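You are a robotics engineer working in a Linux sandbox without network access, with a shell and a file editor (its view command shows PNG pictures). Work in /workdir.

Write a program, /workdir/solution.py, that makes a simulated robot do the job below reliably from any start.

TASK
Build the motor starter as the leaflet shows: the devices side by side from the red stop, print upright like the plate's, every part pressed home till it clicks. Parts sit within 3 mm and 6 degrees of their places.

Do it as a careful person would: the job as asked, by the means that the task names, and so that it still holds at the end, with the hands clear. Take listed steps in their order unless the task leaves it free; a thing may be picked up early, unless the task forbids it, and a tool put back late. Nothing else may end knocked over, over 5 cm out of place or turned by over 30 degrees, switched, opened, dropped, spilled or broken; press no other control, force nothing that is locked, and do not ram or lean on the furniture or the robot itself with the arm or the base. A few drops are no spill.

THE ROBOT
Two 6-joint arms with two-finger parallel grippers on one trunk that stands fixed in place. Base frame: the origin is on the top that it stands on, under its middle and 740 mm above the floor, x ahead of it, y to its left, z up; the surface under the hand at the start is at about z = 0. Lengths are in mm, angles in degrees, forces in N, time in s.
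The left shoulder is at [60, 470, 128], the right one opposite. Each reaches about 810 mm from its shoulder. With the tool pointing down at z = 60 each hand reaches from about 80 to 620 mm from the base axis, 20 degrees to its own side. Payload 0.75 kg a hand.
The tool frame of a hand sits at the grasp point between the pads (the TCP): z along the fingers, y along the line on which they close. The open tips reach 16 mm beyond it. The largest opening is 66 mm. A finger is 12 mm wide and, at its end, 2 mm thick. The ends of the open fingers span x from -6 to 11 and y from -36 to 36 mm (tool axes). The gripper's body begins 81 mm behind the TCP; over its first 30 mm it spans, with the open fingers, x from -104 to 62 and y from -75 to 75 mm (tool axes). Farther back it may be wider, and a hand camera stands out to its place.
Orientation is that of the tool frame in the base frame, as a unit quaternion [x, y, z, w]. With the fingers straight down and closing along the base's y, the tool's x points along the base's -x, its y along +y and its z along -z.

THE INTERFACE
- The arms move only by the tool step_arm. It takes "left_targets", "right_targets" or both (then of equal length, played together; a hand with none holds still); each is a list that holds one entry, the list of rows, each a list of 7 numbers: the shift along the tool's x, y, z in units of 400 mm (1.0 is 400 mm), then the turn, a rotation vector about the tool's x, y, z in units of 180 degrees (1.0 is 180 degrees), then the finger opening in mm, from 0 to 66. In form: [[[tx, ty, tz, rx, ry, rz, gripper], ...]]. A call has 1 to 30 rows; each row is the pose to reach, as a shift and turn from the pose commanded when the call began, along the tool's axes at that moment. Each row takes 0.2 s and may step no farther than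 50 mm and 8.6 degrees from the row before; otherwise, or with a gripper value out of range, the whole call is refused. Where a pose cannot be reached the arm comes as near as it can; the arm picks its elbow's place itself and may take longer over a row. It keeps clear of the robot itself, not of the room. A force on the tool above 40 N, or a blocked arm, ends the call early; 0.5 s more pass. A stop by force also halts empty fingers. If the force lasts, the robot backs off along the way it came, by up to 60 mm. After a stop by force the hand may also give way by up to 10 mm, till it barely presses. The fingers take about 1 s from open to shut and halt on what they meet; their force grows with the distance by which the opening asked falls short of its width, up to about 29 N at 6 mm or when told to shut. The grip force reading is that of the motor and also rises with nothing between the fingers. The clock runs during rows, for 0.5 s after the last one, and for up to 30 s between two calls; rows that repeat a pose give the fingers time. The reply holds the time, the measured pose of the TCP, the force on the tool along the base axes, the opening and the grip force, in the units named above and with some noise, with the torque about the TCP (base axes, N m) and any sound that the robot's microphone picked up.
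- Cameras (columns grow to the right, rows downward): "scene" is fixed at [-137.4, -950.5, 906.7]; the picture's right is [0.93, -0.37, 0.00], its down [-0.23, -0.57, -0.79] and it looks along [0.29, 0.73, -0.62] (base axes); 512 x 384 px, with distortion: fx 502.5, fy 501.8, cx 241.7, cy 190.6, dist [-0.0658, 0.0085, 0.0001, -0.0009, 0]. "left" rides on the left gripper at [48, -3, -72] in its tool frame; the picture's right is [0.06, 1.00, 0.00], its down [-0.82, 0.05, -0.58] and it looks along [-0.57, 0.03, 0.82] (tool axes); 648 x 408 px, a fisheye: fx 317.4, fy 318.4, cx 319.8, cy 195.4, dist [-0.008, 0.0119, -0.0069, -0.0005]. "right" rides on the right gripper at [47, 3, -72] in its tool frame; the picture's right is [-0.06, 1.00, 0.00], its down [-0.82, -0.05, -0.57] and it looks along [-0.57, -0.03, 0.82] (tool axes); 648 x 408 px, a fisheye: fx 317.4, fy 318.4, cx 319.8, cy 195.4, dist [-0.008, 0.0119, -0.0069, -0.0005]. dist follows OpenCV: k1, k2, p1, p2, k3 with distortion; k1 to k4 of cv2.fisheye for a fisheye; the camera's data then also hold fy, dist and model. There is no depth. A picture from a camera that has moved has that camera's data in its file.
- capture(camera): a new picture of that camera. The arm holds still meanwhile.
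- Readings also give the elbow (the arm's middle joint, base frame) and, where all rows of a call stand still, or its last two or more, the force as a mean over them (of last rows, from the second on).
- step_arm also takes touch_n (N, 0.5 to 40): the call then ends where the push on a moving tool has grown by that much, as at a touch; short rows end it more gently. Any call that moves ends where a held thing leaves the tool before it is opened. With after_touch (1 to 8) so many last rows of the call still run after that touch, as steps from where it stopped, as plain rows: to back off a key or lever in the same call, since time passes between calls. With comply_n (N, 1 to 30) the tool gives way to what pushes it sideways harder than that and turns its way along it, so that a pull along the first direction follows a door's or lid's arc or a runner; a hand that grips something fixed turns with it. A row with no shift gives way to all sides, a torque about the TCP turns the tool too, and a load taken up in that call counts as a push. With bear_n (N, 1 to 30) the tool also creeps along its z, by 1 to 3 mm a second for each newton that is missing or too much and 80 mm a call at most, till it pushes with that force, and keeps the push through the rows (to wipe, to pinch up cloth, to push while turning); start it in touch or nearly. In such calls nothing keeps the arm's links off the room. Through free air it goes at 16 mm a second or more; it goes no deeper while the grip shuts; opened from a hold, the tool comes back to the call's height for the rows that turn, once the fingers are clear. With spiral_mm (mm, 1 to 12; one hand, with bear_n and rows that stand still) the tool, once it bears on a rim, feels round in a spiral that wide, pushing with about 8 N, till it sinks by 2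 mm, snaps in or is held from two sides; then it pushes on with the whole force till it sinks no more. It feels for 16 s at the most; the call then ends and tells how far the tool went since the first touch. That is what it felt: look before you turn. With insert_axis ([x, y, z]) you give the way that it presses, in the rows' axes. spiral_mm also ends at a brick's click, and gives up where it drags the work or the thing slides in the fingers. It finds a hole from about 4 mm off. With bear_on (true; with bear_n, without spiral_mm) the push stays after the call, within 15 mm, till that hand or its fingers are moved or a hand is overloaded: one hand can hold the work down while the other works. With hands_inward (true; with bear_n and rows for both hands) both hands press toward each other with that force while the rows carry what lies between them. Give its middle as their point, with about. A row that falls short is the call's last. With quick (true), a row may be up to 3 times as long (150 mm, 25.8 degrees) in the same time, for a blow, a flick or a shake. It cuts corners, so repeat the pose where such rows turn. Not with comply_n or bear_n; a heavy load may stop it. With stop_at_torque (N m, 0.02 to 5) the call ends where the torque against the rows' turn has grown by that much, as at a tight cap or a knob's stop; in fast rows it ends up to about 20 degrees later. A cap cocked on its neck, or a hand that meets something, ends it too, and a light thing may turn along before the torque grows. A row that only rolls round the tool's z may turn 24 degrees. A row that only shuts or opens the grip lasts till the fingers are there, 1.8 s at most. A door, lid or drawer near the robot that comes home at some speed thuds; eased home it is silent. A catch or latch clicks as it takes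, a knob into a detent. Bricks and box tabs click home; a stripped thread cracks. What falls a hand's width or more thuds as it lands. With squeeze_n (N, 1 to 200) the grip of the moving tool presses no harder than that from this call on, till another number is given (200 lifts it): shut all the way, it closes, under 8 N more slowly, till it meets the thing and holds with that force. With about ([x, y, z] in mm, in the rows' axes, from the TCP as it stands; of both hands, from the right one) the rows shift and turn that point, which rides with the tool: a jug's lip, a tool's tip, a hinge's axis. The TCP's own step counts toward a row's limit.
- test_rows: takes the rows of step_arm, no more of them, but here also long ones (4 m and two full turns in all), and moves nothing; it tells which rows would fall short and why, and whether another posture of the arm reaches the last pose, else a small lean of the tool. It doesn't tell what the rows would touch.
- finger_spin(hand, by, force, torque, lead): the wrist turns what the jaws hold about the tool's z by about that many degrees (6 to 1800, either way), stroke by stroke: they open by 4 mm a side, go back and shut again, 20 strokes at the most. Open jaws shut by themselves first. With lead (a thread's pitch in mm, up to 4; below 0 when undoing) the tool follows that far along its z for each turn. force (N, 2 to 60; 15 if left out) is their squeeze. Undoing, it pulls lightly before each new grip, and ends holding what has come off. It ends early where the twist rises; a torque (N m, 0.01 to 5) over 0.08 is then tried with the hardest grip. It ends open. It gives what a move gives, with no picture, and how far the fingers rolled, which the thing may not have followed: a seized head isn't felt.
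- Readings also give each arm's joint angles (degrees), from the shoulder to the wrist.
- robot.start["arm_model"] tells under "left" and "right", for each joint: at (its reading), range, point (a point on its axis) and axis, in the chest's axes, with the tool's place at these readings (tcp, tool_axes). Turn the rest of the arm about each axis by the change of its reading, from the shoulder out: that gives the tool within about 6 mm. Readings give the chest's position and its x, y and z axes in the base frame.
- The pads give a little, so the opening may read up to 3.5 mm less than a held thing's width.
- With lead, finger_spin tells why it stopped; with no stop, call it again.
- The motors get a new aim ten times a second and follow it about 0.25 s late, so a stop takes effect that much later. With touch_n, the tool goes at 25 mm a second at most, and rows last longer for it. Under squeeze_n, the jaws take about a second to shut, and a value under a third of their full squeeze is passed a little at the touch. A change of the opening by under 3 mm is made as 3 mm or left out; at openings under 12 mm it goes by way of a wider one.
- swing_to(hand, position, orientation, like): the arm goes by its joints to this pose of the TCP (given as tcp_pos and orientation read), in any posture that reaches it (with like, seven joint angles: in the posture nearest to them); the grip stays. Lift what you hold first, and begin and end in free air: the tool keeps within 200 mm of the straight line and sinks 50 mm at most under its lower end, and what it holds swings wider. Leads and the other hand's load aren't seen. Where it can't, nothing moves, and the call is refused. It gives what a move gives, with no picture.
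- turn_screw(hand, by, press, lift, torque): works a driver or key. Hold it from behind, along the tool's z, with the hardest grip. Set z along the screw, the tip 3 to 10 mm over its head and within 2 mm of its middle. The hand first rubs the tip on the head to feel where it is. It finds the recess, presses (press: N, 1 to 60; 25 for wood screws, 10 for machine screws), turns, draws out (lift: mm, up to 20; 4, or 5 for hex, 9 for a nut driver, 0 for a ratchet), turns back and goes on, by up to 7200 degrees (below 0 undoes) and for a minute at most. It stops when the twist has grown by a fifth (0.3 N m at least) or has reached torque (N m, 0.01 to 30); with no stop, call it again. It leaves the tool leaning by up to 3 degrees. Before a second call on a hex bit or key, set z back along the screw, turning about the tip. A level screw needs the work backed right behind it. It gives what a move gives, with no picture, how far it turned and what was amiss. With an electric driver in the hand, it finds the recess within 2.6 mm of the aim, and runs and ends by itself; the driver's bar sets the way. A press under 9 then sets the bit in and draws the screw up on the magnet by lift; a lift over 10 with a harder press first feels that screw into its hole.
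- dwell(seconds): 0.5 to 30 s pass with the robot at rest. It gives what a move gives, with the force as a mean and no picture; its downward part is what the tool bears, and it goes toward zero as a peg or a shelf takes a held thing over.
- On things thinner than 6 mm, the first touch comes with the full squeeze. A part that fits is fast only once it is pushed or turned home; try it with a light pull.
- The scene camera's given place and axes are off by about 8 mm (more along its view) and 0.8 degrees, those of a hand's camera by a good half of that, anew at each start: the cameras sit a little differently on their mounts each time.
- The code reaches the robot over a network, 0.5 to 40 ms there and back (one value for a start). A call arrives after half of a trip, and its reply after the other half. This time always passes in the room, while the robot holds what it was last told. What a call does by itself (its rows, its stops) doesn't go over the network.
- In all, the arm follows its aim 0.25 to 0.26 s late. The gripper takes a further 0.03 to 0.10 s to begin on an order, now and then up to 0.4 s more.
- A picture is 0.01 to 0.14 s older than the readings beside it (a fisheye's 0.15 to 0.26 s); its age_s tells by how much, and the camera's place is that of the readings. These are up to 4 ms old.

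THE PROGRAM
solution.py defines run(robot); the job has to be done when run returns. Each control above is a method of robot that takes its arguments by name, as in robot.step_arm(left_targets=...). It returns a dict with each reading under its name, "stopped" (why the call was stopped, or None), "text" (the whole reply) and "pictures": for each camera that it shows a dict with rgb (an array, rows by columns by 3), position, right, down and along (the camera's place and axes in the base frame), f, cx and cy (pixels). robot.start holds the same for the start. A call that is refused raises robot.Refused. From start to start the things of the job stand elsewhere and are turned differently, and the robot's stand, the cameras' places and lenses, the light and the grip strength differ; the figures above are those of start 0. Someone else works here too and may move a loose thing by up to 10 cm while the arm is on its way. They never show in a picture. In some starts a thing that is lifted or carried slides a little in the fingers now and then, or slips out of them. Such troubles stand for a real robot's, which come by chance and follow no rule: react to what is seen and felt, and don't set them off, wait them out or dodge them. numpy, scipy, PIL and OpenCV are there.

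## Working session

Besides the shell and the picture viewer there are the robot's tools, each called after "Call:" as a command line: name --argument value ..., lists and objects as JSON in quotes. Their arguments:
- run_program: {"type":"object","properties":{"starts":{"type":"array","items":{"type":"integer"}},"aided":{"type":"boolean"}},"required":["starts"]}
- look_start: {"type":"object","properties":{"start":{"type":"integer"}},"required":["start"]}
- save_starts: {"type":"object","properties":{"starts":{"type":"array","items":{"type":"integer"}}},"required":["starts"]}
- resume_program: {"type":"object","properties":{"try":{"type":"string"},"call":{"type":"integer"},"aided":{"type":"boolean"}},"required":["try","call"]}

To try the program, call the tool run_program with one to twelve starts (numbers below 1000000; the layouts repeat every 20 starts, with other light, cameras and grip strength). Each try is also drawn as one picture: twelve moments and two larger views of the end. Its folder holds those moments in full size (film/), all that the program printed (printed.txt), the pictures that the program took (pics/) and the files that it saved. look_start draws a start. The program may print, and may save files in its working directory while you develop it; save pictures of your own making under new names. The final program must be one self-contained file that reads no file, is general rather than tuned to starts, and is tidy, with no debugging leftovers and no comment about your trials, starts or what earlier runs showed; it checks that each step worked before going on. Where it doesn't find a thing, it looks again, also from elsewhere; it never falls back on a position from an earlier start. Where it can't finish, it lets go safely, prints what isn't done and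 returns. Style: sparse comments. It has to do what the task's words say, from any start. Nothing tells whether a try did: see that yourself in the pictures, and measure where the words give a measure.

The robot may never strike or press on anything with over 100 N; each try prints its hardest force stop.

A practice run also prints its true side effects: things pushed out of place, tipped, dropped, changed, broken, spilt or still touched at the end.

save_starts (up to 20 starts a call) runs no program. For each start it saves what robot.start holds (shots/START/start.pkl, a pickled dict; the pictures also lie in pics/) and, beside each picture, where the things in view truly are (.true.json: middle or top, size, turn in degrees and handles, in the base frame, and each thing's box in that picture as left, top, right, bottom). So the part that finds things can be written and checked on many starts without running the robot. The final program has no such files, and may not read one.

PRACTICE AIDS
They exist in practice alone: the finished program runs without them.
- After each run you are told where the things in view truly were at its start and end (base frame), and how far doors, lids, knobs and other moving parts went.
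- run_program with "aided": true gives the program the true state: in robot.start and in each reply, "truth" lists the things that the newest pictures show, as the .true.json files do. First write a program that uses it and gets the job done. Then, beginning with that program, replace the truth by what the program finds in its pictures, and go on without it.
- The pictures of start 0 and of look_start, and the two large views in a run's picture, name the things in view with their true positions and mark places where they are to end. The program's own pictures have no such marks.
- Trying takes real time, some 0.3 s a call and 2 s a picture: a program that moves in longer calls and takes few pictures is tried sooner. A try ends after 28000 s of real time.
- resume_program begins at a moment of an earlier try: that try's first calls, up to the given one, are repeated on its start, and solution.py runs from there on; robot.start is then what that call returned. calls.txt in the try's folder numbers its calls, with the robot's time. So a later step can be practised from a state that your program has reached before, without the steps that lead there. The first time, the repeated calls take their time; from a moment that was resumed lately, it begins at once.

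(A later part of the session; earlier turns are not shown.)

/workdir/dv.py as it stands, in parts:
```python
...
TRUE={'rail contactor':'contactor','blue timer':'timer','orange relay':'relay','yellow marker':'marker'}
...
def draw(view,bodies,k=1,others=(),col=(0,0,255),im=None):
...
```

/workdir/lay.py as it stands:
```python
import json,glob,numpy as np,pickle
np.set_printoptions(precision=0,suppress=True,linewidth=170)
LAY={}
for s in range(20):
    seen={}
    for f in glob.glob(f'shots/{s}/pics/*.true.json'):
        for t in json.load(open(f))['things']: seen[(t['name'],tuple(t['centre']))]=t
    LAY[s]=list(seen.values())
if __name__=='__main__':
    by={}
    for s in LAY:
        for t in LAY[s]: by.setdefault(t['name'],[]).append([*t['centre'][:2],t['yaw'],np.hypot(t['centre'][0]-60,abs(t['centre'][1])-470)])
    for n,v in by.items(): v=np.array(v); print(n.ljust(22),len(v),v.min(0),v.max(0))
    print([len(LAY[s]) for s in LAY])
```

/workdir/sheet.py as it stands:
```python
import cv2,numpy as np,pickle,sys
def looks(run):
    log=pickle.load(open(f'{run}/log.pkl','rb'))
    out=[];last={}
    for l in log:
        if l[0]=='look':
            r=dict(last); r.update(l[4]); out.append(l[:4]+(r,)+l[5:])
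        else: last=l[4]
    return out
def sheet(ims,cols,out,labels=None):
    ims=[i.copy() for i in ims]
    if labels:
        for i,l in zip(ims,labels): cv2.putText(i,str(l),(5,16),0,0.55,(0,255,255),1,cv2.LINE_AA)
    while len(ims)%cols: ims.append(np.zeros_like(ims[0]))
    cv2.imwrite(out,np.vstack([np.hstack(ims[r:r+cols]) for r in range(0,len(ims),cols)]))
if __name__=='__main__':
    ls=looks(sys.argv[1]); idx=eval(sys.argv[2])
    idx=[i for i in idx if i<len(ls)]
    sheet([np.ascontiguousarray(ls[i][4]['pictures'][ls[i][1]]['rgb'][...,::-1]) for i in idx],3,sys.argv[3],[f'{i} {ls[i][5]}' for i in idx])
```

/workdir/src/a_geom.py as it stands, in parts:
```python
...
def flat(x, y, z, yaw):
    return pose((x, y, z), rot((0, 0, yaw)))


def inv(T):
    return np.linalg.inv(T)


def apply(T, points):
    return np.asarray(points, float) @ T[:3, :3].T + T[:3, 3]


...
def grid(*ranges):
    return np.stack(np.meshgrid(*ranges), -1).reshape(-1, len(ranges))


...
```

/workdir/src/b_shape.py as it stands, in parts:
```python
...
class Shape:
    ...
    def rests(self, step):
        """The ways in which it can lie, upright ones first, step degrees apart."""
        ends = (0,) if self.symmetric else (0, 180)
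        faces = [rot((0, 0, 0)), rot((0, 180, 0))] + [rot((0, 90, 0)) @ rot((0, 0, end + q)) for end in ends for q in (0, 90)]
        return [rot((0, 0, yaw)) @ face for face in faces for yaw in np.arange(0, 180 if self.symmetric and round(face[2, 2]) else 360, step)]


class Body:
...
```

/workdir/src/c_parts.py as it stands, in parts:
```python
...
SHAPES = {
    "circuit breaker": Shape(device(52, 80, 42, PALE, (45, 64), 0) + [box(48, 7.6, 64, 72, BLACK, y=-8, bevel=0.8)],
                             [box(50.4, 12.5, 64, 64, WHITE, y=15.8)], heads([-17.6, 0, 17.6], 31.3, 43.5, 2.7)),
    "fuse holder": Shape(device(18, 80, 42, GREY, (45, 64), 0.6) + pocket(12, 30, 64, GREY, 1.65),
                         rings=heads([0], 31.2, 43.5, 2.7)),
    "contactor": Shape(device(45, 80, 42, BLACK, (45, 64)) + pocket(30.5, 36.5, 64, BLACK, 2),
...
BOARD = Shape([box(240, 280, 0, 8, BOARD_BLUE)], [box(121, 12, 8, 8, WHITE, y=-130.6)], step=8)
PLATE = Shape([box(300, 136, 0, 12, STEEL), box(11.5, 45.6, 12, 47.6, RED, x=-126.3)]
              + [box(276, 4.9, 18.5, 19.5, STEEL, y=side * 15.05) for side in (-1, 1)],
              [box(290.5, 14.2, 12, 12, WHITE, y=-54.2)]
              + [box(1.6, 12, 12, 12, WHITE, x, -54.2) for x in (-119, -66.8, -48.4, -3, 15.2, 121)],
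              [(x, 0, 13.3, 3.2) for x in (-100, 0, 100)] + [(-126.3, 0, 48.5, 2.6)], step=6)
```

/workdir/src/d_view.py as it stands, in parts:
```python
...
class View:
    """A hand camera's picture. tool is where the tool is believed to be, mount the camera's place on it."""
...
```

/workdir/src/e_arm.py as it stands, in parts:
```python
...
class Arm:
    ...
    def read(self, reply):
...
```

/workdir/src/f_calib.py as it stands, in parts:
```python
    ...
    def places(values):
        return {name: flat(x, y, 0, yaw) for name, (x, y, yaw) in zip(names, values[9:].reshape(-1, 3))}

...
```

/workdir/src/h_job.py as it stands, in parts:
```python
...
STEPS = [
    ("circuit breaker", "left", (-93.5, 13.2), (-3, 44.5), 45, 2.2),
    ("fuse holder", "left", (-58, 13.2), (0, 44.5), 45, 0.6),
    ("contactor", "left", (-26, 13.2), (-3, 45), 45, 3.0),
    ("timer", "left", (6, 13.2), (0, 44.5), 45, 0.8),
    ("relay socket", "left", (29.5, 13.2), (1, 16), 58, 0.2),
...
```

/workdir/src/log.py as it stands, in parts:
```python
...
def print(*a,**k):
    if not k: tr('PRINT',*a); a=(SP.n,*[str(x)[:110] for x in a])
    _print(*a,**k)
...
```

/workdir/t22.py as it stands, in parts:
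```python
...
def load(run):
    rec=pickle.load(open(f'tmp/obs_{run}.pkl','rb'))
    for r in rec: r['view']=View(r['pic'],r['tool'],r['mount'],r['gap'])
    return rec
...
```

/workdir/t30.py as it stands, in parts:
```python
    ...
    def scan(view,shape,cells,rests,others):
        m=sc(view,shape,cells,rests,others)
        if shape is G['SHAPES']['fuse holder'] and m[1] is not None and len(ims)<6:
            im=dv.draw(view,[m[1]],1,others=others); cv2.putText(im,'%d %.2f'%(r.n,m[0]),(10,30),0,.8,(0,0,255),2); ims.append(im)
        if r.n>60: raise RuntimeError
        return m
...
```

Call:
run_program --starts '[0,1,2,3,4,5,8,9,16,17,18,19]' --aided true

```text
start 0: the program ran to its end; ended at 106 s after 44 calls; force stops 0; side effects: none; picture: runs/016_start0/film.png
truly, at the start (base frame, mm): circuit breaker middle [240.0, 358.0, 44.0], turned -87.0 degrees; fuse holder middle [240.0, 283.0, 43.0], turned -94.0 degrees; rail contactor middle [240.0, 212.0, 42.0], turned -88.0 degrees; blue timer middle [370.0, 369.0, 42.0], turned -92.0 degrees; relay socket middle [370.0, 307.0, 27.0], turned -85.0 degrees; grey terminal middle [237.0, -243.0, 31.0], turned -93.0 degrees; grey terminal middle [232.0, -295.0, 31.0], turned -100.0 degrees; grey terminal middle [226.0, -346.0, 31.0], turned -94.0 degrees; blue terminal middle [221.0, -400.0, 31.0], turned -98.0 degrees; earth terminal middle [322.0, -252.0, 31.0], turned -91.0 degrees; end stop middle [316.0, -307.0, 27.0], turned -93.0 degrees; fuse carrier middle [310.0, -366.0, 19.0], turned -92.0 degrees; auxiliary block middle [370.0, 225.0, 20.0], turned -86.0 degrees; orange relay middle [401.0, -291.0, 25.0], turned -92.0 degrees; yellow marker middle [392.0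, -375.0, 19.0], turned -92.0 degrees; mounting plate middle [270.0, -25.0, 24.0], turned -90.0 degrees
truly, at the end (base frame, mm): circuit breaker middle [240.0, 358.0, 44.0], turned -87.0 degrees; fuse holder middle [240.0, 283.0, 43.0], turned -94.0 degrees; rail contactor middle [240.0, 212.0, 42.0], turned -88.0 degrees; blue timer middle [370.0, 369.0, 42.0], turned -92.0 degrees; relay socket middle [370.0, 307.0, 27.0], turned -85.0 degrees; grey terminal middle [237.0, -243.0, 31.0], turned -93.0 degrees; grey terminal middle [232.0, -295.0, 31.0], turned -100.0 degrees; grey terminal middle [226.0, -346.0, 31.0], turned -94.0 degrees; blue terminal middle [221.0, -400.0, 31.0], turned -98.0 degrees; earth terminal middle [322.0, -252.0, 31.0], turned -91.0 degrees; end stop middle [316.0, -307.0, 27.0], turned -93.0 degrees; fuse carrier middle [310.0, -366.0, 19.0], turned -92.0 degrees; auxiliary block middle [370.0, 225.0, 20.0], turned -86.0 degrees; orange relay middle [401.0, -291.0, 25.0], turned -92.0 degrees; yellow marker middle [392.0, -375.0, 19.0], turned -92.0 degrees; terminal kit board middle [309.0, -331.0, 4.0], turned -96.0 degrees
44 Not done: circuit breaker, fuse holder, contactor, timer, relay socket, grey terminal, grey terminal, grey ter
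calls 44 t 106.2 cpu 4

start 1: the program ran to its end; ended at 107 s after 44 calls; force stops 0; side effects: none; picture: runs/016_start1/film.png
truly, at the start (base frame, mm): circuit breaker middle [188.0, 358.0, 44.0], turned -80.0 degrees; fuse holder middle [197.0, 284.0, 43.0], turned -87.0 degrees; rail contactor middle [205.0, 213.0, 42.0], turned -81.0 degrees; blue timer middle [316.0, 385.0, 42.0], turned -85.0 degrees; relay socket middle [323.0, 324.0, 27.0], turned -78.0 degrees; grey terminal middle [240.0, -246.0, 31.0], turned -89.0 degrees; grey terminal middle [238.0, -298.0, 31.0], turned -96.0 degrees; grey terminal middle [235.0, -350.0, 31.0], turned -90.0 degrees; blue terminal middle [233.0, -404.0, 31.0], turned -94.0 degrees; earth terminal middle [325.0, -250.0, 31.0], turned -87.0 degrees; end stop middle [322.0, -305.0, 27.0], turned -89.0 degrees; fuse carrier middle [320.0, -365.0, 19.0], turned -88.0 degrees; auxiliary block middle [333.0, 242.0, 20.0], turned -79.0 degrees; orange relay middle [406.0, -283.0, 25.0], turned -88.0 degrees; yellow marker middle [403.0, -368.0, 19.0], turned -88.0 degrees; mounting plate middle [270.0, -25.0, 24.0], turned -90.0 degrees
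truly, at the end (base frame, mm): circuit breaker middle [188.0, 358.0, 44.0], turned -80.0 degrees; fuse holder middle [197.0, 284.0, 43.0], turned -87.0 degrees; rail contactor middle [205.0, 213.0, 42.0], turned -81.0 degrees; blue timer middle [316.0, 385.0, 42.0], turned -85.0 degrees; relay socket middle [323.0, 324.0, 27.0], turned -78.0 degrees; grey terminal middle [240.0, -246.0, 31.0], turned -89.0 degrees; grey terminal middle [238.0, -298.0, 31.0], turned -96.0 degrees; grey terminal middle [235.0, -350.0, 31.0], turned -90.0 degrees; blue terminal middle [233.0, -404.0, 31.0], turned -94.0 degrees; earth terminal middle [325.0, -250.0, 31.0], turned -87.0 degrees; end stop middle [322.0, -305.0, 27.0], turned -89.0 degrees; fuse carrier middle [320.0, -365.0, 19.0], turned -88.0 degrees; auxiliary block middle [333.0, 242.0, 20.0], turned -79.0 degrees; orange relay middle [406.0, -283.0, 25.0], turned -88.0 degrees; yellow marker middle [403.0, -368.0, 19.0], turned -88.0 degrees; switchgear kit board middle [264.0, 296.0, 4.0], turned -83.0 degrees
44 Not done: circuit breaker, fuse holder, contactor, timer, relay socket, grey terminal, grey terminal, grey ter
calls 44 t 106.8 cpu 4

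start 2: the program ran to its end; ended at 106 s after 44 calls; force stops 0; side effects: none; picture: runs/016_start2/film.png
truly, at the start (base frame, mm): circuit breaker middle [253.0, 336.0, 44.0], turned -86.0 degrees; fuse holder middle [254.0, 261.0, 43.0], turned -93.0 degrees; rail contactor middle [255.0, 190.0, 42.0], turned -87.0 degrees; blue timer middle [383.0, 349.0, 42.0], turned -91.0 degrees; relay socket middle [384.0, 287.0, 27.0], turned -84.0 degrees; grey terminal middle [208.0, -249.0, 31.0], turned -85.0 degrees; grey terminal middle [210.0, -301.0, 31.0], turned -92.0 degrees; grey terminal middle [212.0, -353.0, 31.0], turned -86.0 degrees; blue terminal middle [214.0, -407.0, 31.0], turned -90.0 degrees; earth terminal middle [293.0, -245.0, 31.0], turned -83.0 degrees; end stop middle [295.0, -300.0, 27.0], turned -85.0 degrees; fuse carrier middle [297.0, -360.0, 19.0], turned -84.0 degrees; auxiliary block middle [385.0, 205.0, 20.0], turned -85.0 degrees; orange relay middle [377.0, -272.0, 25.0], turned -84.0 degrees; yellow marker middle [380.0, -357.0, 19.0], turned -84.0 degrees; switchgear kit board middle [322.0, 267.0, 4.0], turned -89.0 degrees
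truly, at the end (base frame, mm): circuit breaker middle [253.0, 336.0, 44.0], turned -86.0 degrees; fuse holder middle [254.0, 261.0, 43.0], turned -93.0 degrees; rail contactor middle [255.0, 190.0, 42.0], turned -87.0 degrees; blue timer middle [383.0, 349.0, 42.0], turned -91.0 degrees; relay socket middle [384.0, 287.0, 27.0], turned -84.0 degrees; grey terminal middle [208.0, -249.0, 31.0], turned -85.0 degrees; grey terminal middle [210.0, -301.0, 31.0], turned -92.0 degrees; grey terminal middle [212.0, -353.0, 31.0], turned -86.0 degrees; blue terminal middle [214.0, -407.0, 31.0], turned -90.0 degrees; earth terminal middle [293.0, -245.0, 31.0], turned -83.0 degrees; end stop middle [295.0, -300.0, 27.0], turned -85.0 degrees; fuse carrier middle [297.0, -360.0, 19.0], turned -84.0 degrees; auxiliary block middle [385.0, 205.0, 20.0], turned -85.0 degrees; orange relay middle [377.0, -272.0, 25.0], turned -84.0 degrees; yellow marker middle [380.0, -357.0, 19.0], turned -84.0 degrees; terminal kit board middle [291.0, -326.0, 4.0], turned -88.0 degrees
44 Not done: circuit breaker, fuse holder, contactor, timer, relay socket, grey terminal, grey terminal, grey ter
calls 44 t 105.8 cpu 4

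start 3: the program ran to its end; ended at 106 s after 44 calls; force stops 0; side effects: none; picture: runs/016_start3/film.png
truly, at the start (base frame, mm): circuit breaker middle [243.0, 337.0, 44.0], turned -83.0 degrees; fuse holder middle [248.0, 262.0, 43.0], turned -90.0 degrees; rail contactor middle [253.0, 191.0, 42.0], turned -84.0 degrees; blue timer middle [372.0, 357.0, 42.0], turned -88.0 degrees; relay socket middle [376.0, 295.0, 27.0], turned -81.0 degrees; grey terminal middle [213.0, -244.0, 31.0], turned -90.0 degrees; grey terminal middle [210.0, -296.0, 31.0], turned -97.0 degrees; grey terminal middle [208.0, -347.0, 31.0], turned -91.0 degrees; blue terminal middle [205.0, -401.0, 31.0], turned -95.0 degrees; earth terminal middle [298.0, -248.0, 31.0], turned -88.0 degrees; end stop middle [295.0, -303.0, 27.0], turned -90.0 degrees; fuse carrier middle [292.0, -363.0, 19.0], turned -89.0 degrees; auxiliary block middle [382.0, 213.0, 20.0], turned -82.0 degrees; orange relay middle [379.0, -282.0, 25.0], turned -89.0 degrees; yellow marker middle [375.0, -367.0, 19.0], turned -89.0 degrees; mounting plate middle [270.0, -25.0, 24.0], turned -90.0 degrees
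truly, at the end (base frame, mm): circuit breaker middle [243.0, 337.0, 44.0], turned -83.0 degrees; fuse holder middle [248.0, 262.0, 43.0], turned -90.0 degrees; rail contactor middle [253.0, 191.0, 42.0], turned -84.0 degrees; blue timer middle [372.0, 357.0, 42.0], turned -88.0 degrees; relay socket middle [376.0, 295.0, 27.0], turned -81.0 degrees; grey terminal middle [213.0, -244.0, 31.0], turned -90.0 degrees; grey terminal middle [210.0, -296.0, 31.0], turned -97.0 degrees; grey terminal middle [208.0, -347.0, 31.0], turned -91.0 degrees; blue terminal middle [205.0, -401.0, 31.0], turned -95.0 degrees; earth terminal middle [298.0, -248.0, 31.0], turned -88.0 degrees; end stop middle [295.0, -303.0, 27.0], turned -90.0 degrees; fuse carrier middle [292.0, -363.0, 19.0], turned -89.0 degrees; auxiliary block middle [382.0, 213.0, 20.0], turned -82.0 degrees; orange relay middle [379.0, -282.0, 25.0], turned -89.0 degrees; yellow marker middle [375.0, -367.0, 19.0], turned -89.0 degrees; terminal kit board middle [289.0, -328.0, 4.0], turned -93.0 degrees
44 Not done: circuit breaker, fuse holder, contactor, timer, relay socket, grey terminal, grey terminal, grey ter
calls 44 t 106.3 cpu 4

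start 4: the program ran to its end; ended at 107 s after 44 calls; force stops 0; side effects: none; picture: runs/016_start4/film.png
truly, at the start (base frame, mm): circuit breaker middle [218.0, 341.0, 44.0], turned -83.0 degrees; fuse holder middle [223.0, 266.0, 43.0], turned -90.0 degrees; rail contactor middle [228.0, 195.0, 42.0], turned -84.0 degrees; blue timer middle [347.0, 361.0, 42.0], turned -88.0 degrees; relay socket middle [351.0, 300.0, 27.0], turned -81.0 degrees; grey terminal middle [224.0, -253.0, 31.0], turned -83.0 degrees; grey terminal middle [228.0, -305.0, 31.0], turned -90.0 degrees; grey terminal middle [232.0, -357.0, 31.0], turned -84.0 degrees; blue terminal middle [236.0, -410.0, 31.0], turned -88.0 degrees; earth terminal middle [309.0, -247.0, 31.0], turned -81.0 degrees; end stop middle [313.0, -302.0, 27.0], turned -83.0 degrees; fuse carrier middle [318.0, -361.0, 19.0], turned -82.0 degrees; auxiliary block middle [357.0, 218.0, 20.0], turned -82.0 degrees; orange relay middle [394.0, -271.0, 25.0], turned -82.0 degrees; yellow marker middle [400.0, -355.0, 19.0], turned -82.0 degrees; mounting plate middle [270.0, -25.0, 24.0], turned -90.0 degrees
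truly, at the end (base frame, mm): circuit breaker middle [218.0, 341.0, 44.0], turned -83.0 degrees; fuse holder middle [223.0, 266.0, 43.0], turned -90.0 degrees; rail contactor middle [228.0, 195.0, 42.0], turned -84.0 degrees; blue timer middle [347.0, 361.0, 42.0], turned -88.0 degrees; relay socket middle [351.0, 300.0, 27.0], turned -81.0 degrees; grey terminal middle [224.0, -253.0, 31.0], turned -83.0 degrees; grey terminal middle [228.0, -305.0, 31.0], turned -90.0 degrees; grey terminal middle [232.0, -357.0, 31.0], turned -84.0 degrees; blue terminal middle [236.0, -410.0, 31.0], turned -88.0 degrees; earth terminal middle [309.0, -247.0, 31.0], turned -81.0 degrees; end stop middle [313.0, -302.0, 27.0], turned -83.0 degrees; fuse carrier middle [318.0, -361.0, 19.0], turned -82.0 degrees; auxiliary block middle [357.0, 218.0, 20.0], turned -82.0 degrees; orange relay middle [394.0, -271.0, 25.0], turned -82.0 degrees; yellow marker middle [400.0, -355.0, 19.0], turned -82.0 degrees; terminal kit board middle [310.0, -327.0, 4.0], turned -86.0 degrees
44 Not done: circuit breaker, fuse holder, contactor, timer, relay socket, grey terminal, grey terminal, grey ter
calls 44 t 107.0 cpu 4

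start 5: the program ran to its end; ended at 106 s after 44 calls; force stops 0; side effects: none; picture: runs/016_start5/film.png
truly, at the start (base frame, mm): circuit breaker middle [200.0, 363.0, 44.0], turned -83.0 degrees; fuse holder middle [206.0, 289.0, 43.0], turned -90.0 degrees; rail contactor middle [212.0, 218.0, 42.0], turned -84.0 degrees; blue timer middle [329.0, 385.0, 42.0], turned -88.0 degrees; relay socket middle [334.0, 324.0, 27.0], turned -81.0 degrees; grey terminal middle [230.0, -255.0, 31.0], turned -87.0 degrees; grey terminal middle [230.0, -307.0, 31.0], turned -94.0 degrees; grey terminal middle [230.0, -359.0, 31.0], turned -88.0 degrees; blue terminal middle [230.0, -413.0, 31.0], turned -92.0 degrees; earth terminal middle [315.0, -255.0, 31.0], turned -85.0 degrees; end stop middle [315.0, -310.0, 27.0], turned -87.0 degrees; fuse carrier middle [315.0, -370.0, 19.0], turned -86.0 degrees; auxiliary block middle [340.0, 242.0, 20.0], turned -82.0 degrees; orange relay middle [398.0, -285.0, 25.0], turned -86.0 degrees; yellow marker middle [398.0, -370.0, 19.0], turned -86.0 degrees; mounting plate middle [270.0, -25.0, 24.0], turned -90.0 degrees
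truly, at the end (base frame, mm): circuit breaker middle [200.0, 363.0, 44.0], turned -83.0 degrees; fuse holder middle [206.0, 289.0, 43.0], turned -90.0 degrees; rail contactor middle [212.0, 218.0, 42.0], turned -84.0 degrees; blue timer middle [329.0, 385.0, 42.0], turned -88.0 degrees; relay socket middle [334.0, 324.0, 27.0], turned -81.0 degrees; grey terminal middle [230.0, -255.0, 31.0], turned -87.0 degrees; grey terminal middle [230.0, -307.0, 31.0], turned -94.0 degrees; grey terminal middle [230.0, -359.0, 31.0], turned -88.0 degrees; blue terminal middle [230.0, -413.0, 31.0], turned -92.0 degrees; earth terminal middle [315.0, -255.0, 31.0], turned -85.0 degrees; end stop middle [315.0, -310.0, 27.0], turned -87.0 degrees; fuse carrier middle [315.0, -370.0, 19.0], turned -86.0 degrees; auxiliary block middle [340.0, 242.0, 20.0], turned -82.0 degrees; orange relay middle [398.0, -285.0, 25.0], turned -86.0 degrees; yellow marker middle [398.0, -370.0, 19.0], turned -86.0 degrees; switchgear kit board middle [274.0, 299.0, 4.0], turned -86.0 degrees
44 Not done: circuit breaker, fuse holder, contactor, timer, relay socket, grey terminal, grey terminal, grey ter
calls 44 t 105.5 cpu 4

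start 8: the program ran to its end; ended at 107 s after 44 calls; force stops 0; side effects: none; picture: runs/016_start8/film.png
truly, at the start (base frame, mm): circuit breaker middle [225.0, 350.0, 44.0], turned -84.0 degrees; fuse holder middle [229.0, 275.0, 43.0], turned -91.0 degrees; rail contactor middle [233.0, 204.0, 42.0], turned -85.0 degrees; blue timer middle [354.0, 369.0, 42.0], turned -89.0 degrees; relay socket middle [358.0, 307.0, 27.0], turned -82.0 degrees; grey terminal middle [218.0, -256.0, 31.0], turned -96.0 degrees; grey terminal middle [210.0, -308.0, 31.0], turned -103.0 degrees; grey terminal middle [201.0, -359.0, 31.0], turned -97.0 degrees; blue terminal middle [193.0, -412.0, 31.0], turned -101.0 degrees; earth terminal middle [302.0, -270.0, 31.0], turned -94.0 degrees; end stop middle [293.0, -324.0, 27.0], turned -96.0 degrees; fuse carrier middle [284.0, -384.0, 19.0], turned -95.0 degrees; auxiliary block middle [362.0, 225.0, 20.0], turned -83.0 degrees; orange relay middle [379.0, -313.0, 25.0], turned -95.0 degrees; yellow marker middle [366.0, -397.0, 19.0], turned -95.0 degrees; mounting plate middle [270.0, -25.0, 24.0], turned -90.0 degrees
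truly, at the end (base frame, mm): circuit breaker middle [225.0, 350.0, 44.0], turned -84.0 degrees; fuse holder middle [229.0, 275.0, 43.0], turned -91.0 degrees; rail contactor middle [233.0, 204.0, 42.0], turned -85.0 degrees; blue timer middle [354.0, 369.0, 42.0], turned -89.0 degrees; relay socket middle [358.0, 307.0, 27.0], turned -82.0 degrees; grey terminal middle [218.0, -256.0, 31.0], turned -96.0 degrees; grey terminal middle [210.0, -308.0, 31.0], turned -103.0 degrees; grey terminal middle [201.0, -359.0, 31.0], turned -97.0 degrees; blue terminal middle [193.0, -412.0, 31.0], turned -101.0 degrees; earth terminal middle [302.0, -270.0, 31.0], turned -94.0 degrees; end stop middle [293.0, -324.0, 27.0], turned -96.0 degrees; fuse carrier middle [284.0, -384.0, 19.0], turned -95.0 degrees; auxiliary block middle [362.0, 225.0, 20.0], turned -83.0 degrees; orange relay middle [379.0, -313.0, 25.0], turned -95.0 degrees; yellow marker middle [366.0, -397.0, 19.0], turned -95.0 degrees; switchgear kit board middle [297.0, 284.0, 4.0], turned -87.0 degrees
44 Not done: circuit breaker, fuse holder, contactor, timer, relay socket, grey terminal, grey terminal, grey ter
calls 44 t 107.4 cpu 4

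start 9: the program ran to its end; ended at 107 s after 44 calls; force stops 0; side effects: none; picture: runs/016_start9/film.png
truly, at the start (base frame, mm): circuit breaker middle [211.0, 346.0, 44.0], turned -82.0 degrees; fuse holder middle [217.0, 272.0, 43.0], turned -89.0 degrees; rail contactor middle [223.0, 201.0, 42.0], turned -83.0 degrees; blue timer middle [340.0, 369.0, 42.0], turned -87.0 degrees; relay socket middle [345.0, 307.0, 27.0], turned -80.0 degrees; grey terminal middle [230.0, -255.0, 31.0], turned -87.0 degrees; grey terminal middle [230.0, -307.0, 31.0], turned -94.0 degrees; grey terminal middle [230.0, -359.0, 31.0], turned -88.0 degrees; blue terminal middle [230.0, -413.0, 31.0], turned -92.0 degrees; earth terminal middle [315.0, -255.0, 31.0], turned -85.0 degrees; end stop middle [315.0, -310.0, 27.0], turned -87.0 degrees; fuse carrier middle [315.0, -370.0, 19.0], turned -86.0 degrees; auxiliary block middle [351.0, 225.0, 20.0], turned -81.0 degrees; orange relay middle [398.0, -285.0, 25.0], turned -86.0 degrees; yellow marker middle [398.0, -370.0, 19.0], turned -86.0 degrees; mounting plate middle [270.0, -25.0, 24.0], turned -90.0 degrees
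truly, at the end (base frame, mm): circuit breaker middle [211.0, 346.0, 44.0], turned -82.0 degrees; fuse holder middle [217.0, 272.0, 43.0], turned -89.0 degrees; rail contactor middle [223.0, 201.0, 42.0], turned -83.0 degrees; blue timer middle [340.0, 369.0, 42.0], turned -87.0 degrees; relay socket middle [345.0, 307.0, 27.0], turned -80.0 degrees; grey terminal middle [230.0, -255.0, 31.0], turned -87.0 degrees; grey terminal middle [230.0, -307.0, 31.0], turned -94.0 degrees; grey terminal middle [230.0, -359.0, 31.0], turned -88.0 degrees; blue terminal middle [230.0, -413.0, 31.0], turned -92.0 degrees; earth terminal middle [315.0, -255.0, 31.0], turned -85.0 degrees; end stop middle [315.0, -310.0, 27.0], turned -87.0 degrees; fuse carrier middle [315.0, -370.0, 19.0], turned -86.0 degrees; auxiliary block middle [351.0, 225.0, 20.0], turned -81.0 degrees; orange relay middle [398.0, -285.0, 25.0], turned -86.0 degrees; yellow marker middle [398.0, -370.0, 19.0], turned -86.0 degrees; terminal kit board middle [310.0, -335.0, 4.0], turned -90.0 degrees
44 Not done: circuit breaker, fuse holder, contactor, timer, relay socket, grey terminal, grey terminal, grey ter
calls 44 t 106.8 cpu 4

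start 16: the program ran to its end; ended at 106 s after 44 calls; force stops 0; side effects: none; picture: runs/016_start16/film.png
truly, at the start (base frame, mm): circuit breaker middle [204.0, 346.0, 44.0], turned -80.0 degrees; fuse holder middle [212.0, 271.0, 43.0], turned -87.0 degrees; rail contactor middle [220.0, 201.0, 42.0], turned -81.0 degrees; blue timer middle [331.0, 373.0, 42.0], turned -85.0 degrees; relay socket middle [339.0, 311.0, 27.0], turned -78.0 degrees; grey terminal middle [224.0, -242.0, 31.0], turned -92.0 degrees; grey terminal middle [220.0, -294.0, 31.0], turned -99.0 degrees; grey terminal middle [215.0, -345.0, 31.0], turned -93.0 degrees; blue terminal middle [210.0, -399.0, 31.0], turned -97.0 degrees; earth terminal middle [309.0, -249.0, 31.0], turned -90.0 degrees; end stop middle [304.0, -304.0, 27.0], turned -92.0 degrees; fuse carrier middle [299.0, -364.0, 19.0], turned -91.0 degrees; auxiliary block middle [348.0, 230.0, 20.0], turned -79.0 degrees; orange relay middle [389.0, -286.0, 25.0], turned -91.0 degrees; yellow marker middle [381.0, -371.0, 19.0], turned -91.0 degrees; mounting plate middle [270.0, -25.0, 24.0], turned -90.0 degrees
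truly, at the end (base frame, mm): circuit breaker middle [204.0, 346.0, 44.0], turned -80.0 degrees; fuse holder middle [212.0, 271.0, 43.0], turned -87.0 degrees; rail contactor middle [220.0, 201.0, 42.0], turned -81.0 degrees; blue timer middle [331.0, 373.0, 42.0], turned -85.0 degrees; relay socket middle [339.0, 311.0, 27.0], turned -78.0 degrees; grey terminal middle [224.0, -242.0, 31.0], turned -92.0 degrees; grey terminal middle [220.0, -294.0, 31.0], turned -99.0 degrees; grey terminal middle [215.0, -345.0, 31.0], turned -93.0 degrees; blue terminal middle [210.0, -399.0, 31.0], turned -97.0 degrees; earth terminal middle [309.0, -249.0, 31.0], turned -90.0 degrees; end stop middle [304.0, -304.0, 27.0], turned -92.0 degrees; fuse carrier middle [299.0, -364.0, 19.0], turned -91.0 degrees; auxiliary block middle [348.0, 230.0, 20.0], turned -79.0 degrees; orange relay middle [389.0, -286.0, 25.0], turned -91.0 degrees; yellow marker middle [381.0, -371.0, 19.0], turned -91.0 degrees; terminal kit board middle [297.0, -328.0, 4.0], turned -95.0 degrees
44 Not done: circuit breaker, fuse holder, contactor, timer, relay socket, grey terminal, grey terminal, grey ter
calls 44 t 106.4 cpu 4

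start 17: the program ran to its end; ended at 107 s after 44 calls; force stops 0; side effects: none; picture: runs/016_start17/film.png
truly, at the start (base frame, mm): circuit breaker middle [203.0, 365.0, 44.0], turned -80.0 degrees; fuse holder middle [211.0, 290.0, 43.0], turned -87.0 degrees; rail contactor middle [219.0, 220.0, 42.0], turned -81.0 degrees; blue timer middle [331.0, 392.0, 42.0], turned -85.0 degrees; relay socket middle [338.0, 330.0, 27.0], turned -78.0 degrees; grey terminal middle [211.0, -246.0, 31.0], turned -87.0 degrees; grey terminal middle [211.0, -298.0, 31.0], turned -94.0 degrees; grey terminal middle [211.0, -350.0, 31.0], turned -88.0 degrees; blue terminal middle [210.0, -404.0, 31.0], turned -92.0 degrees; earth terminal middle [296.0, -246.0, 31.0], turned -85.0 degrees; end stop middle [296.0, -301.0, 27.0], turned -87.0 degrees; fuse carrier middle [295.0, -361.0, 19.0], turned -86.0 degrees; auxiliary block middle [347.0, 249.0, 20.0], turned -79.0 degrees; orange relay middle [379.0, -277.0, 25.0], turned -86.0 degrees; yellow marker middle [378.0, -362.0, 19.0], turned -86.0 degrees; mounting plate middle [270.0, -25.0, 24.0], turned -90.0 degrees
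truly, at the end (base frame, mm): circuit breaker middle [203.0, 365.0, 44.0], turned -80.0 degrees; fuse holder middle [211.0, 290.0, 43.0], turned -87.0 degrees; rail contactor middle [219.0, 220.0, 42.0], turned -81.0 degrees; blue timer middle [331.0, 392.0, 42.0], turned -85.0 degrees; relay socket middle [338.0, 330.0, 27.0], turned -78.0 degrees; grey terminal middle [211.0, -246.0, 31.0], turned -87.0 degrees; grey terminal middle [211.0, -298.0, 31.0], turned -94.0 degrees; grey terminal middle [211.0, -350.0, 31.0], turned -88.0 degrees; blue terminal middle [210.0, -404.0, 31.0], turned -92.0 degrees; earth terminal middle [296.0, -246.0, 31.0], turned -85.0 degrees; end stop middle [296.0, -301.0, 27.0], turned -87.0 degrees; fuse carrier middle [295.0, -361.0, 19.0], turned -86.0 degrees; auxiliary block middle [347.0, 249.0, 20.0], turned -79.0 degrees; orange relay middle [379.0, -277.0, 25.0], turned -86.0 degrees; yellow marker middle [378.0, -362.0, 19.0], turned -86.0 degrees; switchgear kit board middle [278.0, 303.0, 4.0], turned -83.0 degrees
44 Not done: circuit breaker, fuse holder, contactor, timer, relay socket, grey terminal, grey terminal, grey ter
calls 44 t 107.5 cpu 4

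start 18: the program ran to its end; ended at 107 s after 44 calls; force stops 0; side effects: none; picture: runs/016_start18/film.png
truly, at the start (base frame, mm): circuit breaker middle [254.0, 360.0, 44.0], turned -88.0 degrees; fuse holder middle [253.0, 285.0, 43.0], turned -95.0 degrees; rail contactor middle [252.0, 214.0, 42.0], turned -89.0 degrees; blue timer middle [385.0, 371.0, 42.0], turned -93.0 degrees; relay socket middle [384.0, 309.0, 27.0], turned -86.0 degrees; grey terminal middle [224.0, -247.0, 31.0], turned -90.0 degrees; grey terminal middle [221.0, -299.0, 31.0], turned -97.0 degrees; grey terminal middle [218.0, -351.0, 31.0], turned -91.0 degrees; blue terminal middle [215.0, -405.0, 31.0], turned -95.0 degrees; earth terminal middle [308.0, -252.0, 31.0], turned -88.0 degrees; end stop middle [305.0, -307.0, 27.0], turned -90.0 degrees; fuse carrier middle [302.0, -367.0, 19.0], turned -89.0 degrees; auxiliary block middle [383.0, 227.0, 20.0], turned -87.0 degrees; orange relay middle [390.0, -287.0, 25.0], turned -89.0 degrees; yellow marker middle [385.0, -371.0, 19.0], turned -89.0 degrees; mounting plate middle [270.0, -25.0, 24.0], turned -90.0 degrees
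truly, at the end (base frame, mm): circuit breaker middle [254.0, 360.0, 44.0], turned -88.0 degrees; fuse holder middle [253.0, 285.0, 43.0], turned -95.0 degrees; rail contactor middle [252.0, 214.0, 42.0], turned -89.0 degrees; blue timer middle [385.0, 371.0, 42.0], turned -93.0 degrees; relay socket middle [384.0, 309.0, 27.0], turned -86.0 degrees; grey terminal middle [224.0, -247.0, 31.0], turned -90.0 degrees; grey terminal middle [221.0, -299.0, 31.0], turned -97.0 degrees; grey terminal middle [218.0, -351.0, 31.0], turned -91.0 degrees; blue terminal middle [215.0, -405.0, 31.0], turned -95.0 degrees; earth terminal middle [308.0, -252.0, 31.0], turned -88.0 degrees; end stop middle [305.0, -307.0, 27.0], turned -90.0 degrees; fuse carrier middle [302.0, -367.0, 19.0], turned -89.0 degrees; auxiliary block middle [383.0, 227.0, 20.0], turned -87.0 degrees; orange relay middle [390.0, -287.0, 25.0], turned -89.0 degrees; yellow marker middle [385.0, -371.0, 19.0], turned -89.0 degrees; switchgear kit board middle [321.0, 289.0, 4.0], turned -91.0 degrees
44 Not done: circuit breaker, fuse holder, contactor, timer, relay socket, grey terminal, grey terminal, grey ter
calls 44 t 107.4 cpu 4

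start 19: the program ran to its end; ended at 107 s after 44 calls; force stops 0; side effects: none; picture: runs/016_start19/film.png
truly, at the start (base frame, mm): circuit breaker middle [223.0, 354.0, 44.0], turned -81.0 degrees; fuse holder middle [231.0, 279.0, 43.0], turned -88.0 degrees; rail contactor middle [238.0, 208.0, 42.0], turned -82.0 degrees; blue timer middle [351.0, 379.0, 42.0], turned -86.0 degrees; relay socket middle [357.0, 318.0, 27.0], turned -79.0 degrees; grey terminal middle [191.0, -248.0, 31.0], turned -84.0 degrees; grey terminal middle [194.0, -300.0, 31.0], turned -91.0 degrees; grey terminal middle [197.0, -352.0, 31.0], turned -85.0 degrees; blue terminal middle [201.0, -405.0, 31.0], turned -89.0 degrees; earth terminal middle [276.0, -243.0, 31.0], turned -82.0 degrees; end stop middle [279.0, -297.0, 27.0], turned -84.0 degrees; fuse carrier middle [283.0, -357.0, 19.0], turned -83.0 degrees; auxiliary block middle [366.0, 236.0, 20.0], turned -80.0 degrees; orange relay middle [361.0, -268.0, 25.0], turned -83.0 degrees; yellow marker middle [366.0, -352.0, 19.0], turned -83.0 degrees; mounting plate middle [270.0, -25.0, 24.0], turned -90.0 degrees
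truly, at the end (base frame, mm): circuit breaker middle [223.0, 354.0, 44.0], turned -81.0 degrees; fuse holder middle [231.0, 279.0, 43.0], turned -88.0 degrees; rail contactor middle [238.0, 208.0, 42.0], turned -82.0 degrees; blue timer middle [351.0, 379.0, 42.0], turned -86.0 degrees; relay socket middle [357.0, 318.0, 27.0], turned -79.0 degrees; grey terminal middle [191.0, -248.0, 31.0], turned -84.0 degrees; grey terminal middle [194.0, -300.0, 31.0], turned -91.0 degrees; grey terminal middle [197.0, -352.0, 31.0], turned -85.0 degrees; blue terminal middle [201.0, -405.0, 31.0], turned -89.0 degrees; earth terminal middle [276.0, -243.0, 31.0], turned -82.0 degrees; end stop middle [279.0, -297.0, 27.0], turned -84.0 degrees; fuse carrier middle [283.0, -357.0, 19.0], turned -83.0 degrees; auxiliary block middle [366.0, 236.0, 20.0], turned -80.0 degrees; orange relay middle [361.0, -268.0, 25.0], turned -83.0 degrees; yellow marker middle [366.0, -352.0, 19.0], turned -83.0 degrees; switchgear kit board middle [298.0, 291.0, 4.0], turned -84.0 degrees
44 Not done: circuit breaker, fuse holder, contactor, timer, relay socket, grey terminal, grey terminal, grey ter
calls 44 t 106.8 cpu 4
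```

```bash
cd /workdir; cat > ds.py <<'E'
from dv import *
def mkview(d): return View(d['pic'],d['tool'],d['mount'],d['gap'])
SIDE={n:s for n,s,*_ in STEPS}
def load16(s,side,run='016'):
    D=pickle.load(open(f'runs/{run}_start{s}/views.pkl','rb'))[side]
    tb=[t for t in LAY[s] if ('switchgear' if side=='left' else 'terminal kit') in t['name']][0]
    M=D['places']['board']@inv(flat(*tb['centre'][:2],0,tb['yaw']))
    parts=[]
    for t in LAY[s]:
        n=TRUE.get(t['name'],t['name'])
        if n in SHAPES and (t['centre'][1]>0)==(side=='left'):
            b=Body(SHAPES[n],M@flat(*t['centre'][:2],8,t['yaw'])); b.name=n; parts.append(b)
    return D,parts
def floor(places,x,y):
    for name, shape in (("board", BOARD), ("plate", PLATE)):
        if (np.abs(apply(inv(places[name]), (x, y, 0))) < shape.size / 2)[:2].all(): return shape.hi[0, 2]
    return 0.0
S16=[0,1,2,3,4,5,8,9,16,17,18,19]
if __name__=='__main__':
    D,parts=load16(8,'left'); D2,p2=load16(9,'right')
    ims=[draw(mkview(d),parts) for d in D['survey']+D['find'][:3]]+[draw(mkview(d),p2) for d in D2['survey']]
    sheet(ims,3,'tmp/v.png')
    v=mkview(D['find'][0]); b=D['places']['board'][:3,3]
    steps=np.arange(-100,101,50); cells=[(x,y,floor(D['places'],x,y)) for x,y in b[:2]+grid(steps,steps)]
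    for p in parts:
        t0=time.time(); oth=[o for o in parts if o is not p]+[Body(PLATE,D['places']['plate'])]
        m=scan(v,p.shape,cells,p.shape.rests(12),oth); print(p.name,round(m[0],2),m[1].centre-p.centre,round(time.time()-t0,1),len(p.shape.rests(12)))
E
python3 ds.py
```

```text
Traceback (most recent call last):
  File "/workdir/ds.py", line 20, in <module>
    D,parts=load16(8,'left'); D2,p2=load16(9,'right')
            ~~~~~~^^^^^^^^^^
  File "/workdir/ds.py", line 6, in load16
    tb=[t for t in LAY[s] if ('switchgear' if side=='left' else 'terminal kit') in t['name']][0]
       ~~~~~~~~~~~~~~~~~~~~~~~~~~~~~~~~~~~~~~~~~~~~~~~~~~~~~~~~~~~~~~~~~~~~~~~~~~~~~~~~~~~~~~^^^
IndexError: list index out of range
```

View /workdir/tmp/v.png

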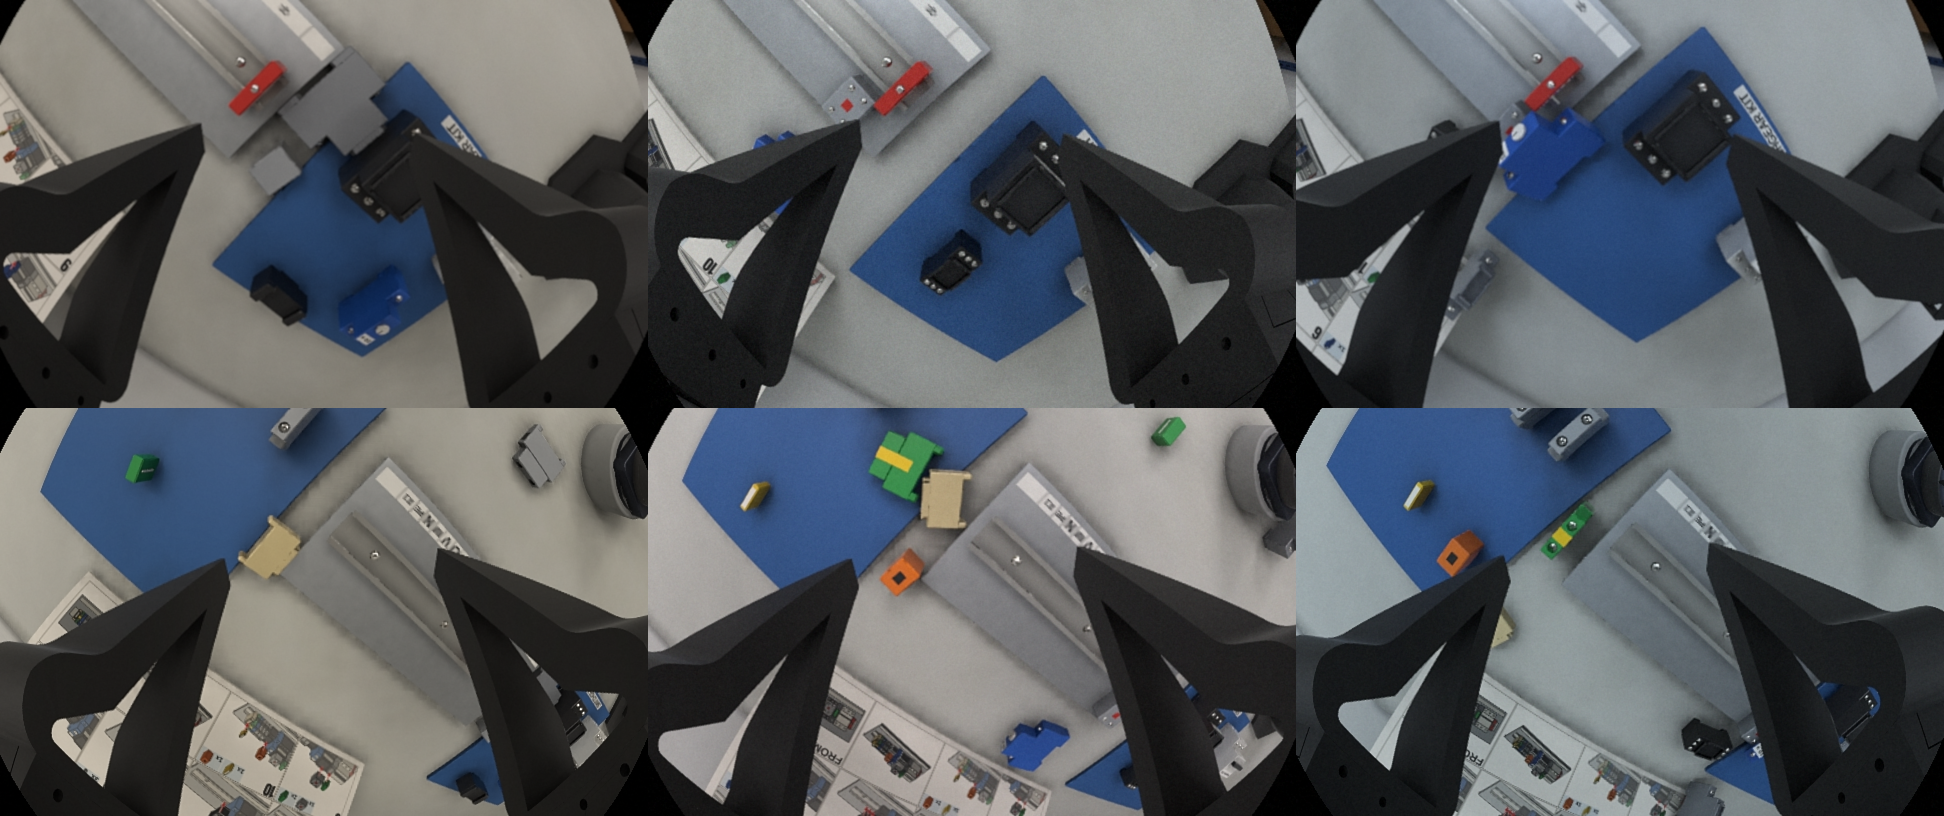

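```bash
cd /workdir; python3 - <<'E'
s=open('ds.py').read()
s=s.replace("for t in LAY[s] if ('switchgear'","for d in D['find'] for t in d['truth'] if ('switchgear'")
open('ds.py','w').write(s)
E
python3 ds.py
```

```text
circuit breaker 0.66 [0.84 0.18 0.91] 21.2 180
fuse holder 0.62 [0.82 0.01 2.42] 9.4 90
contactor 0.54 [  1.22 -11.11   5.49] 7.4 90
timer 0.55 [1.49 0.42 0.53] 23.1 180
relay socket 0.41 [0.78 0.15 0.48] 5.9 90
auxiliary block 0.69 [-4.44 -1.21  5.77] 5.7 90
```

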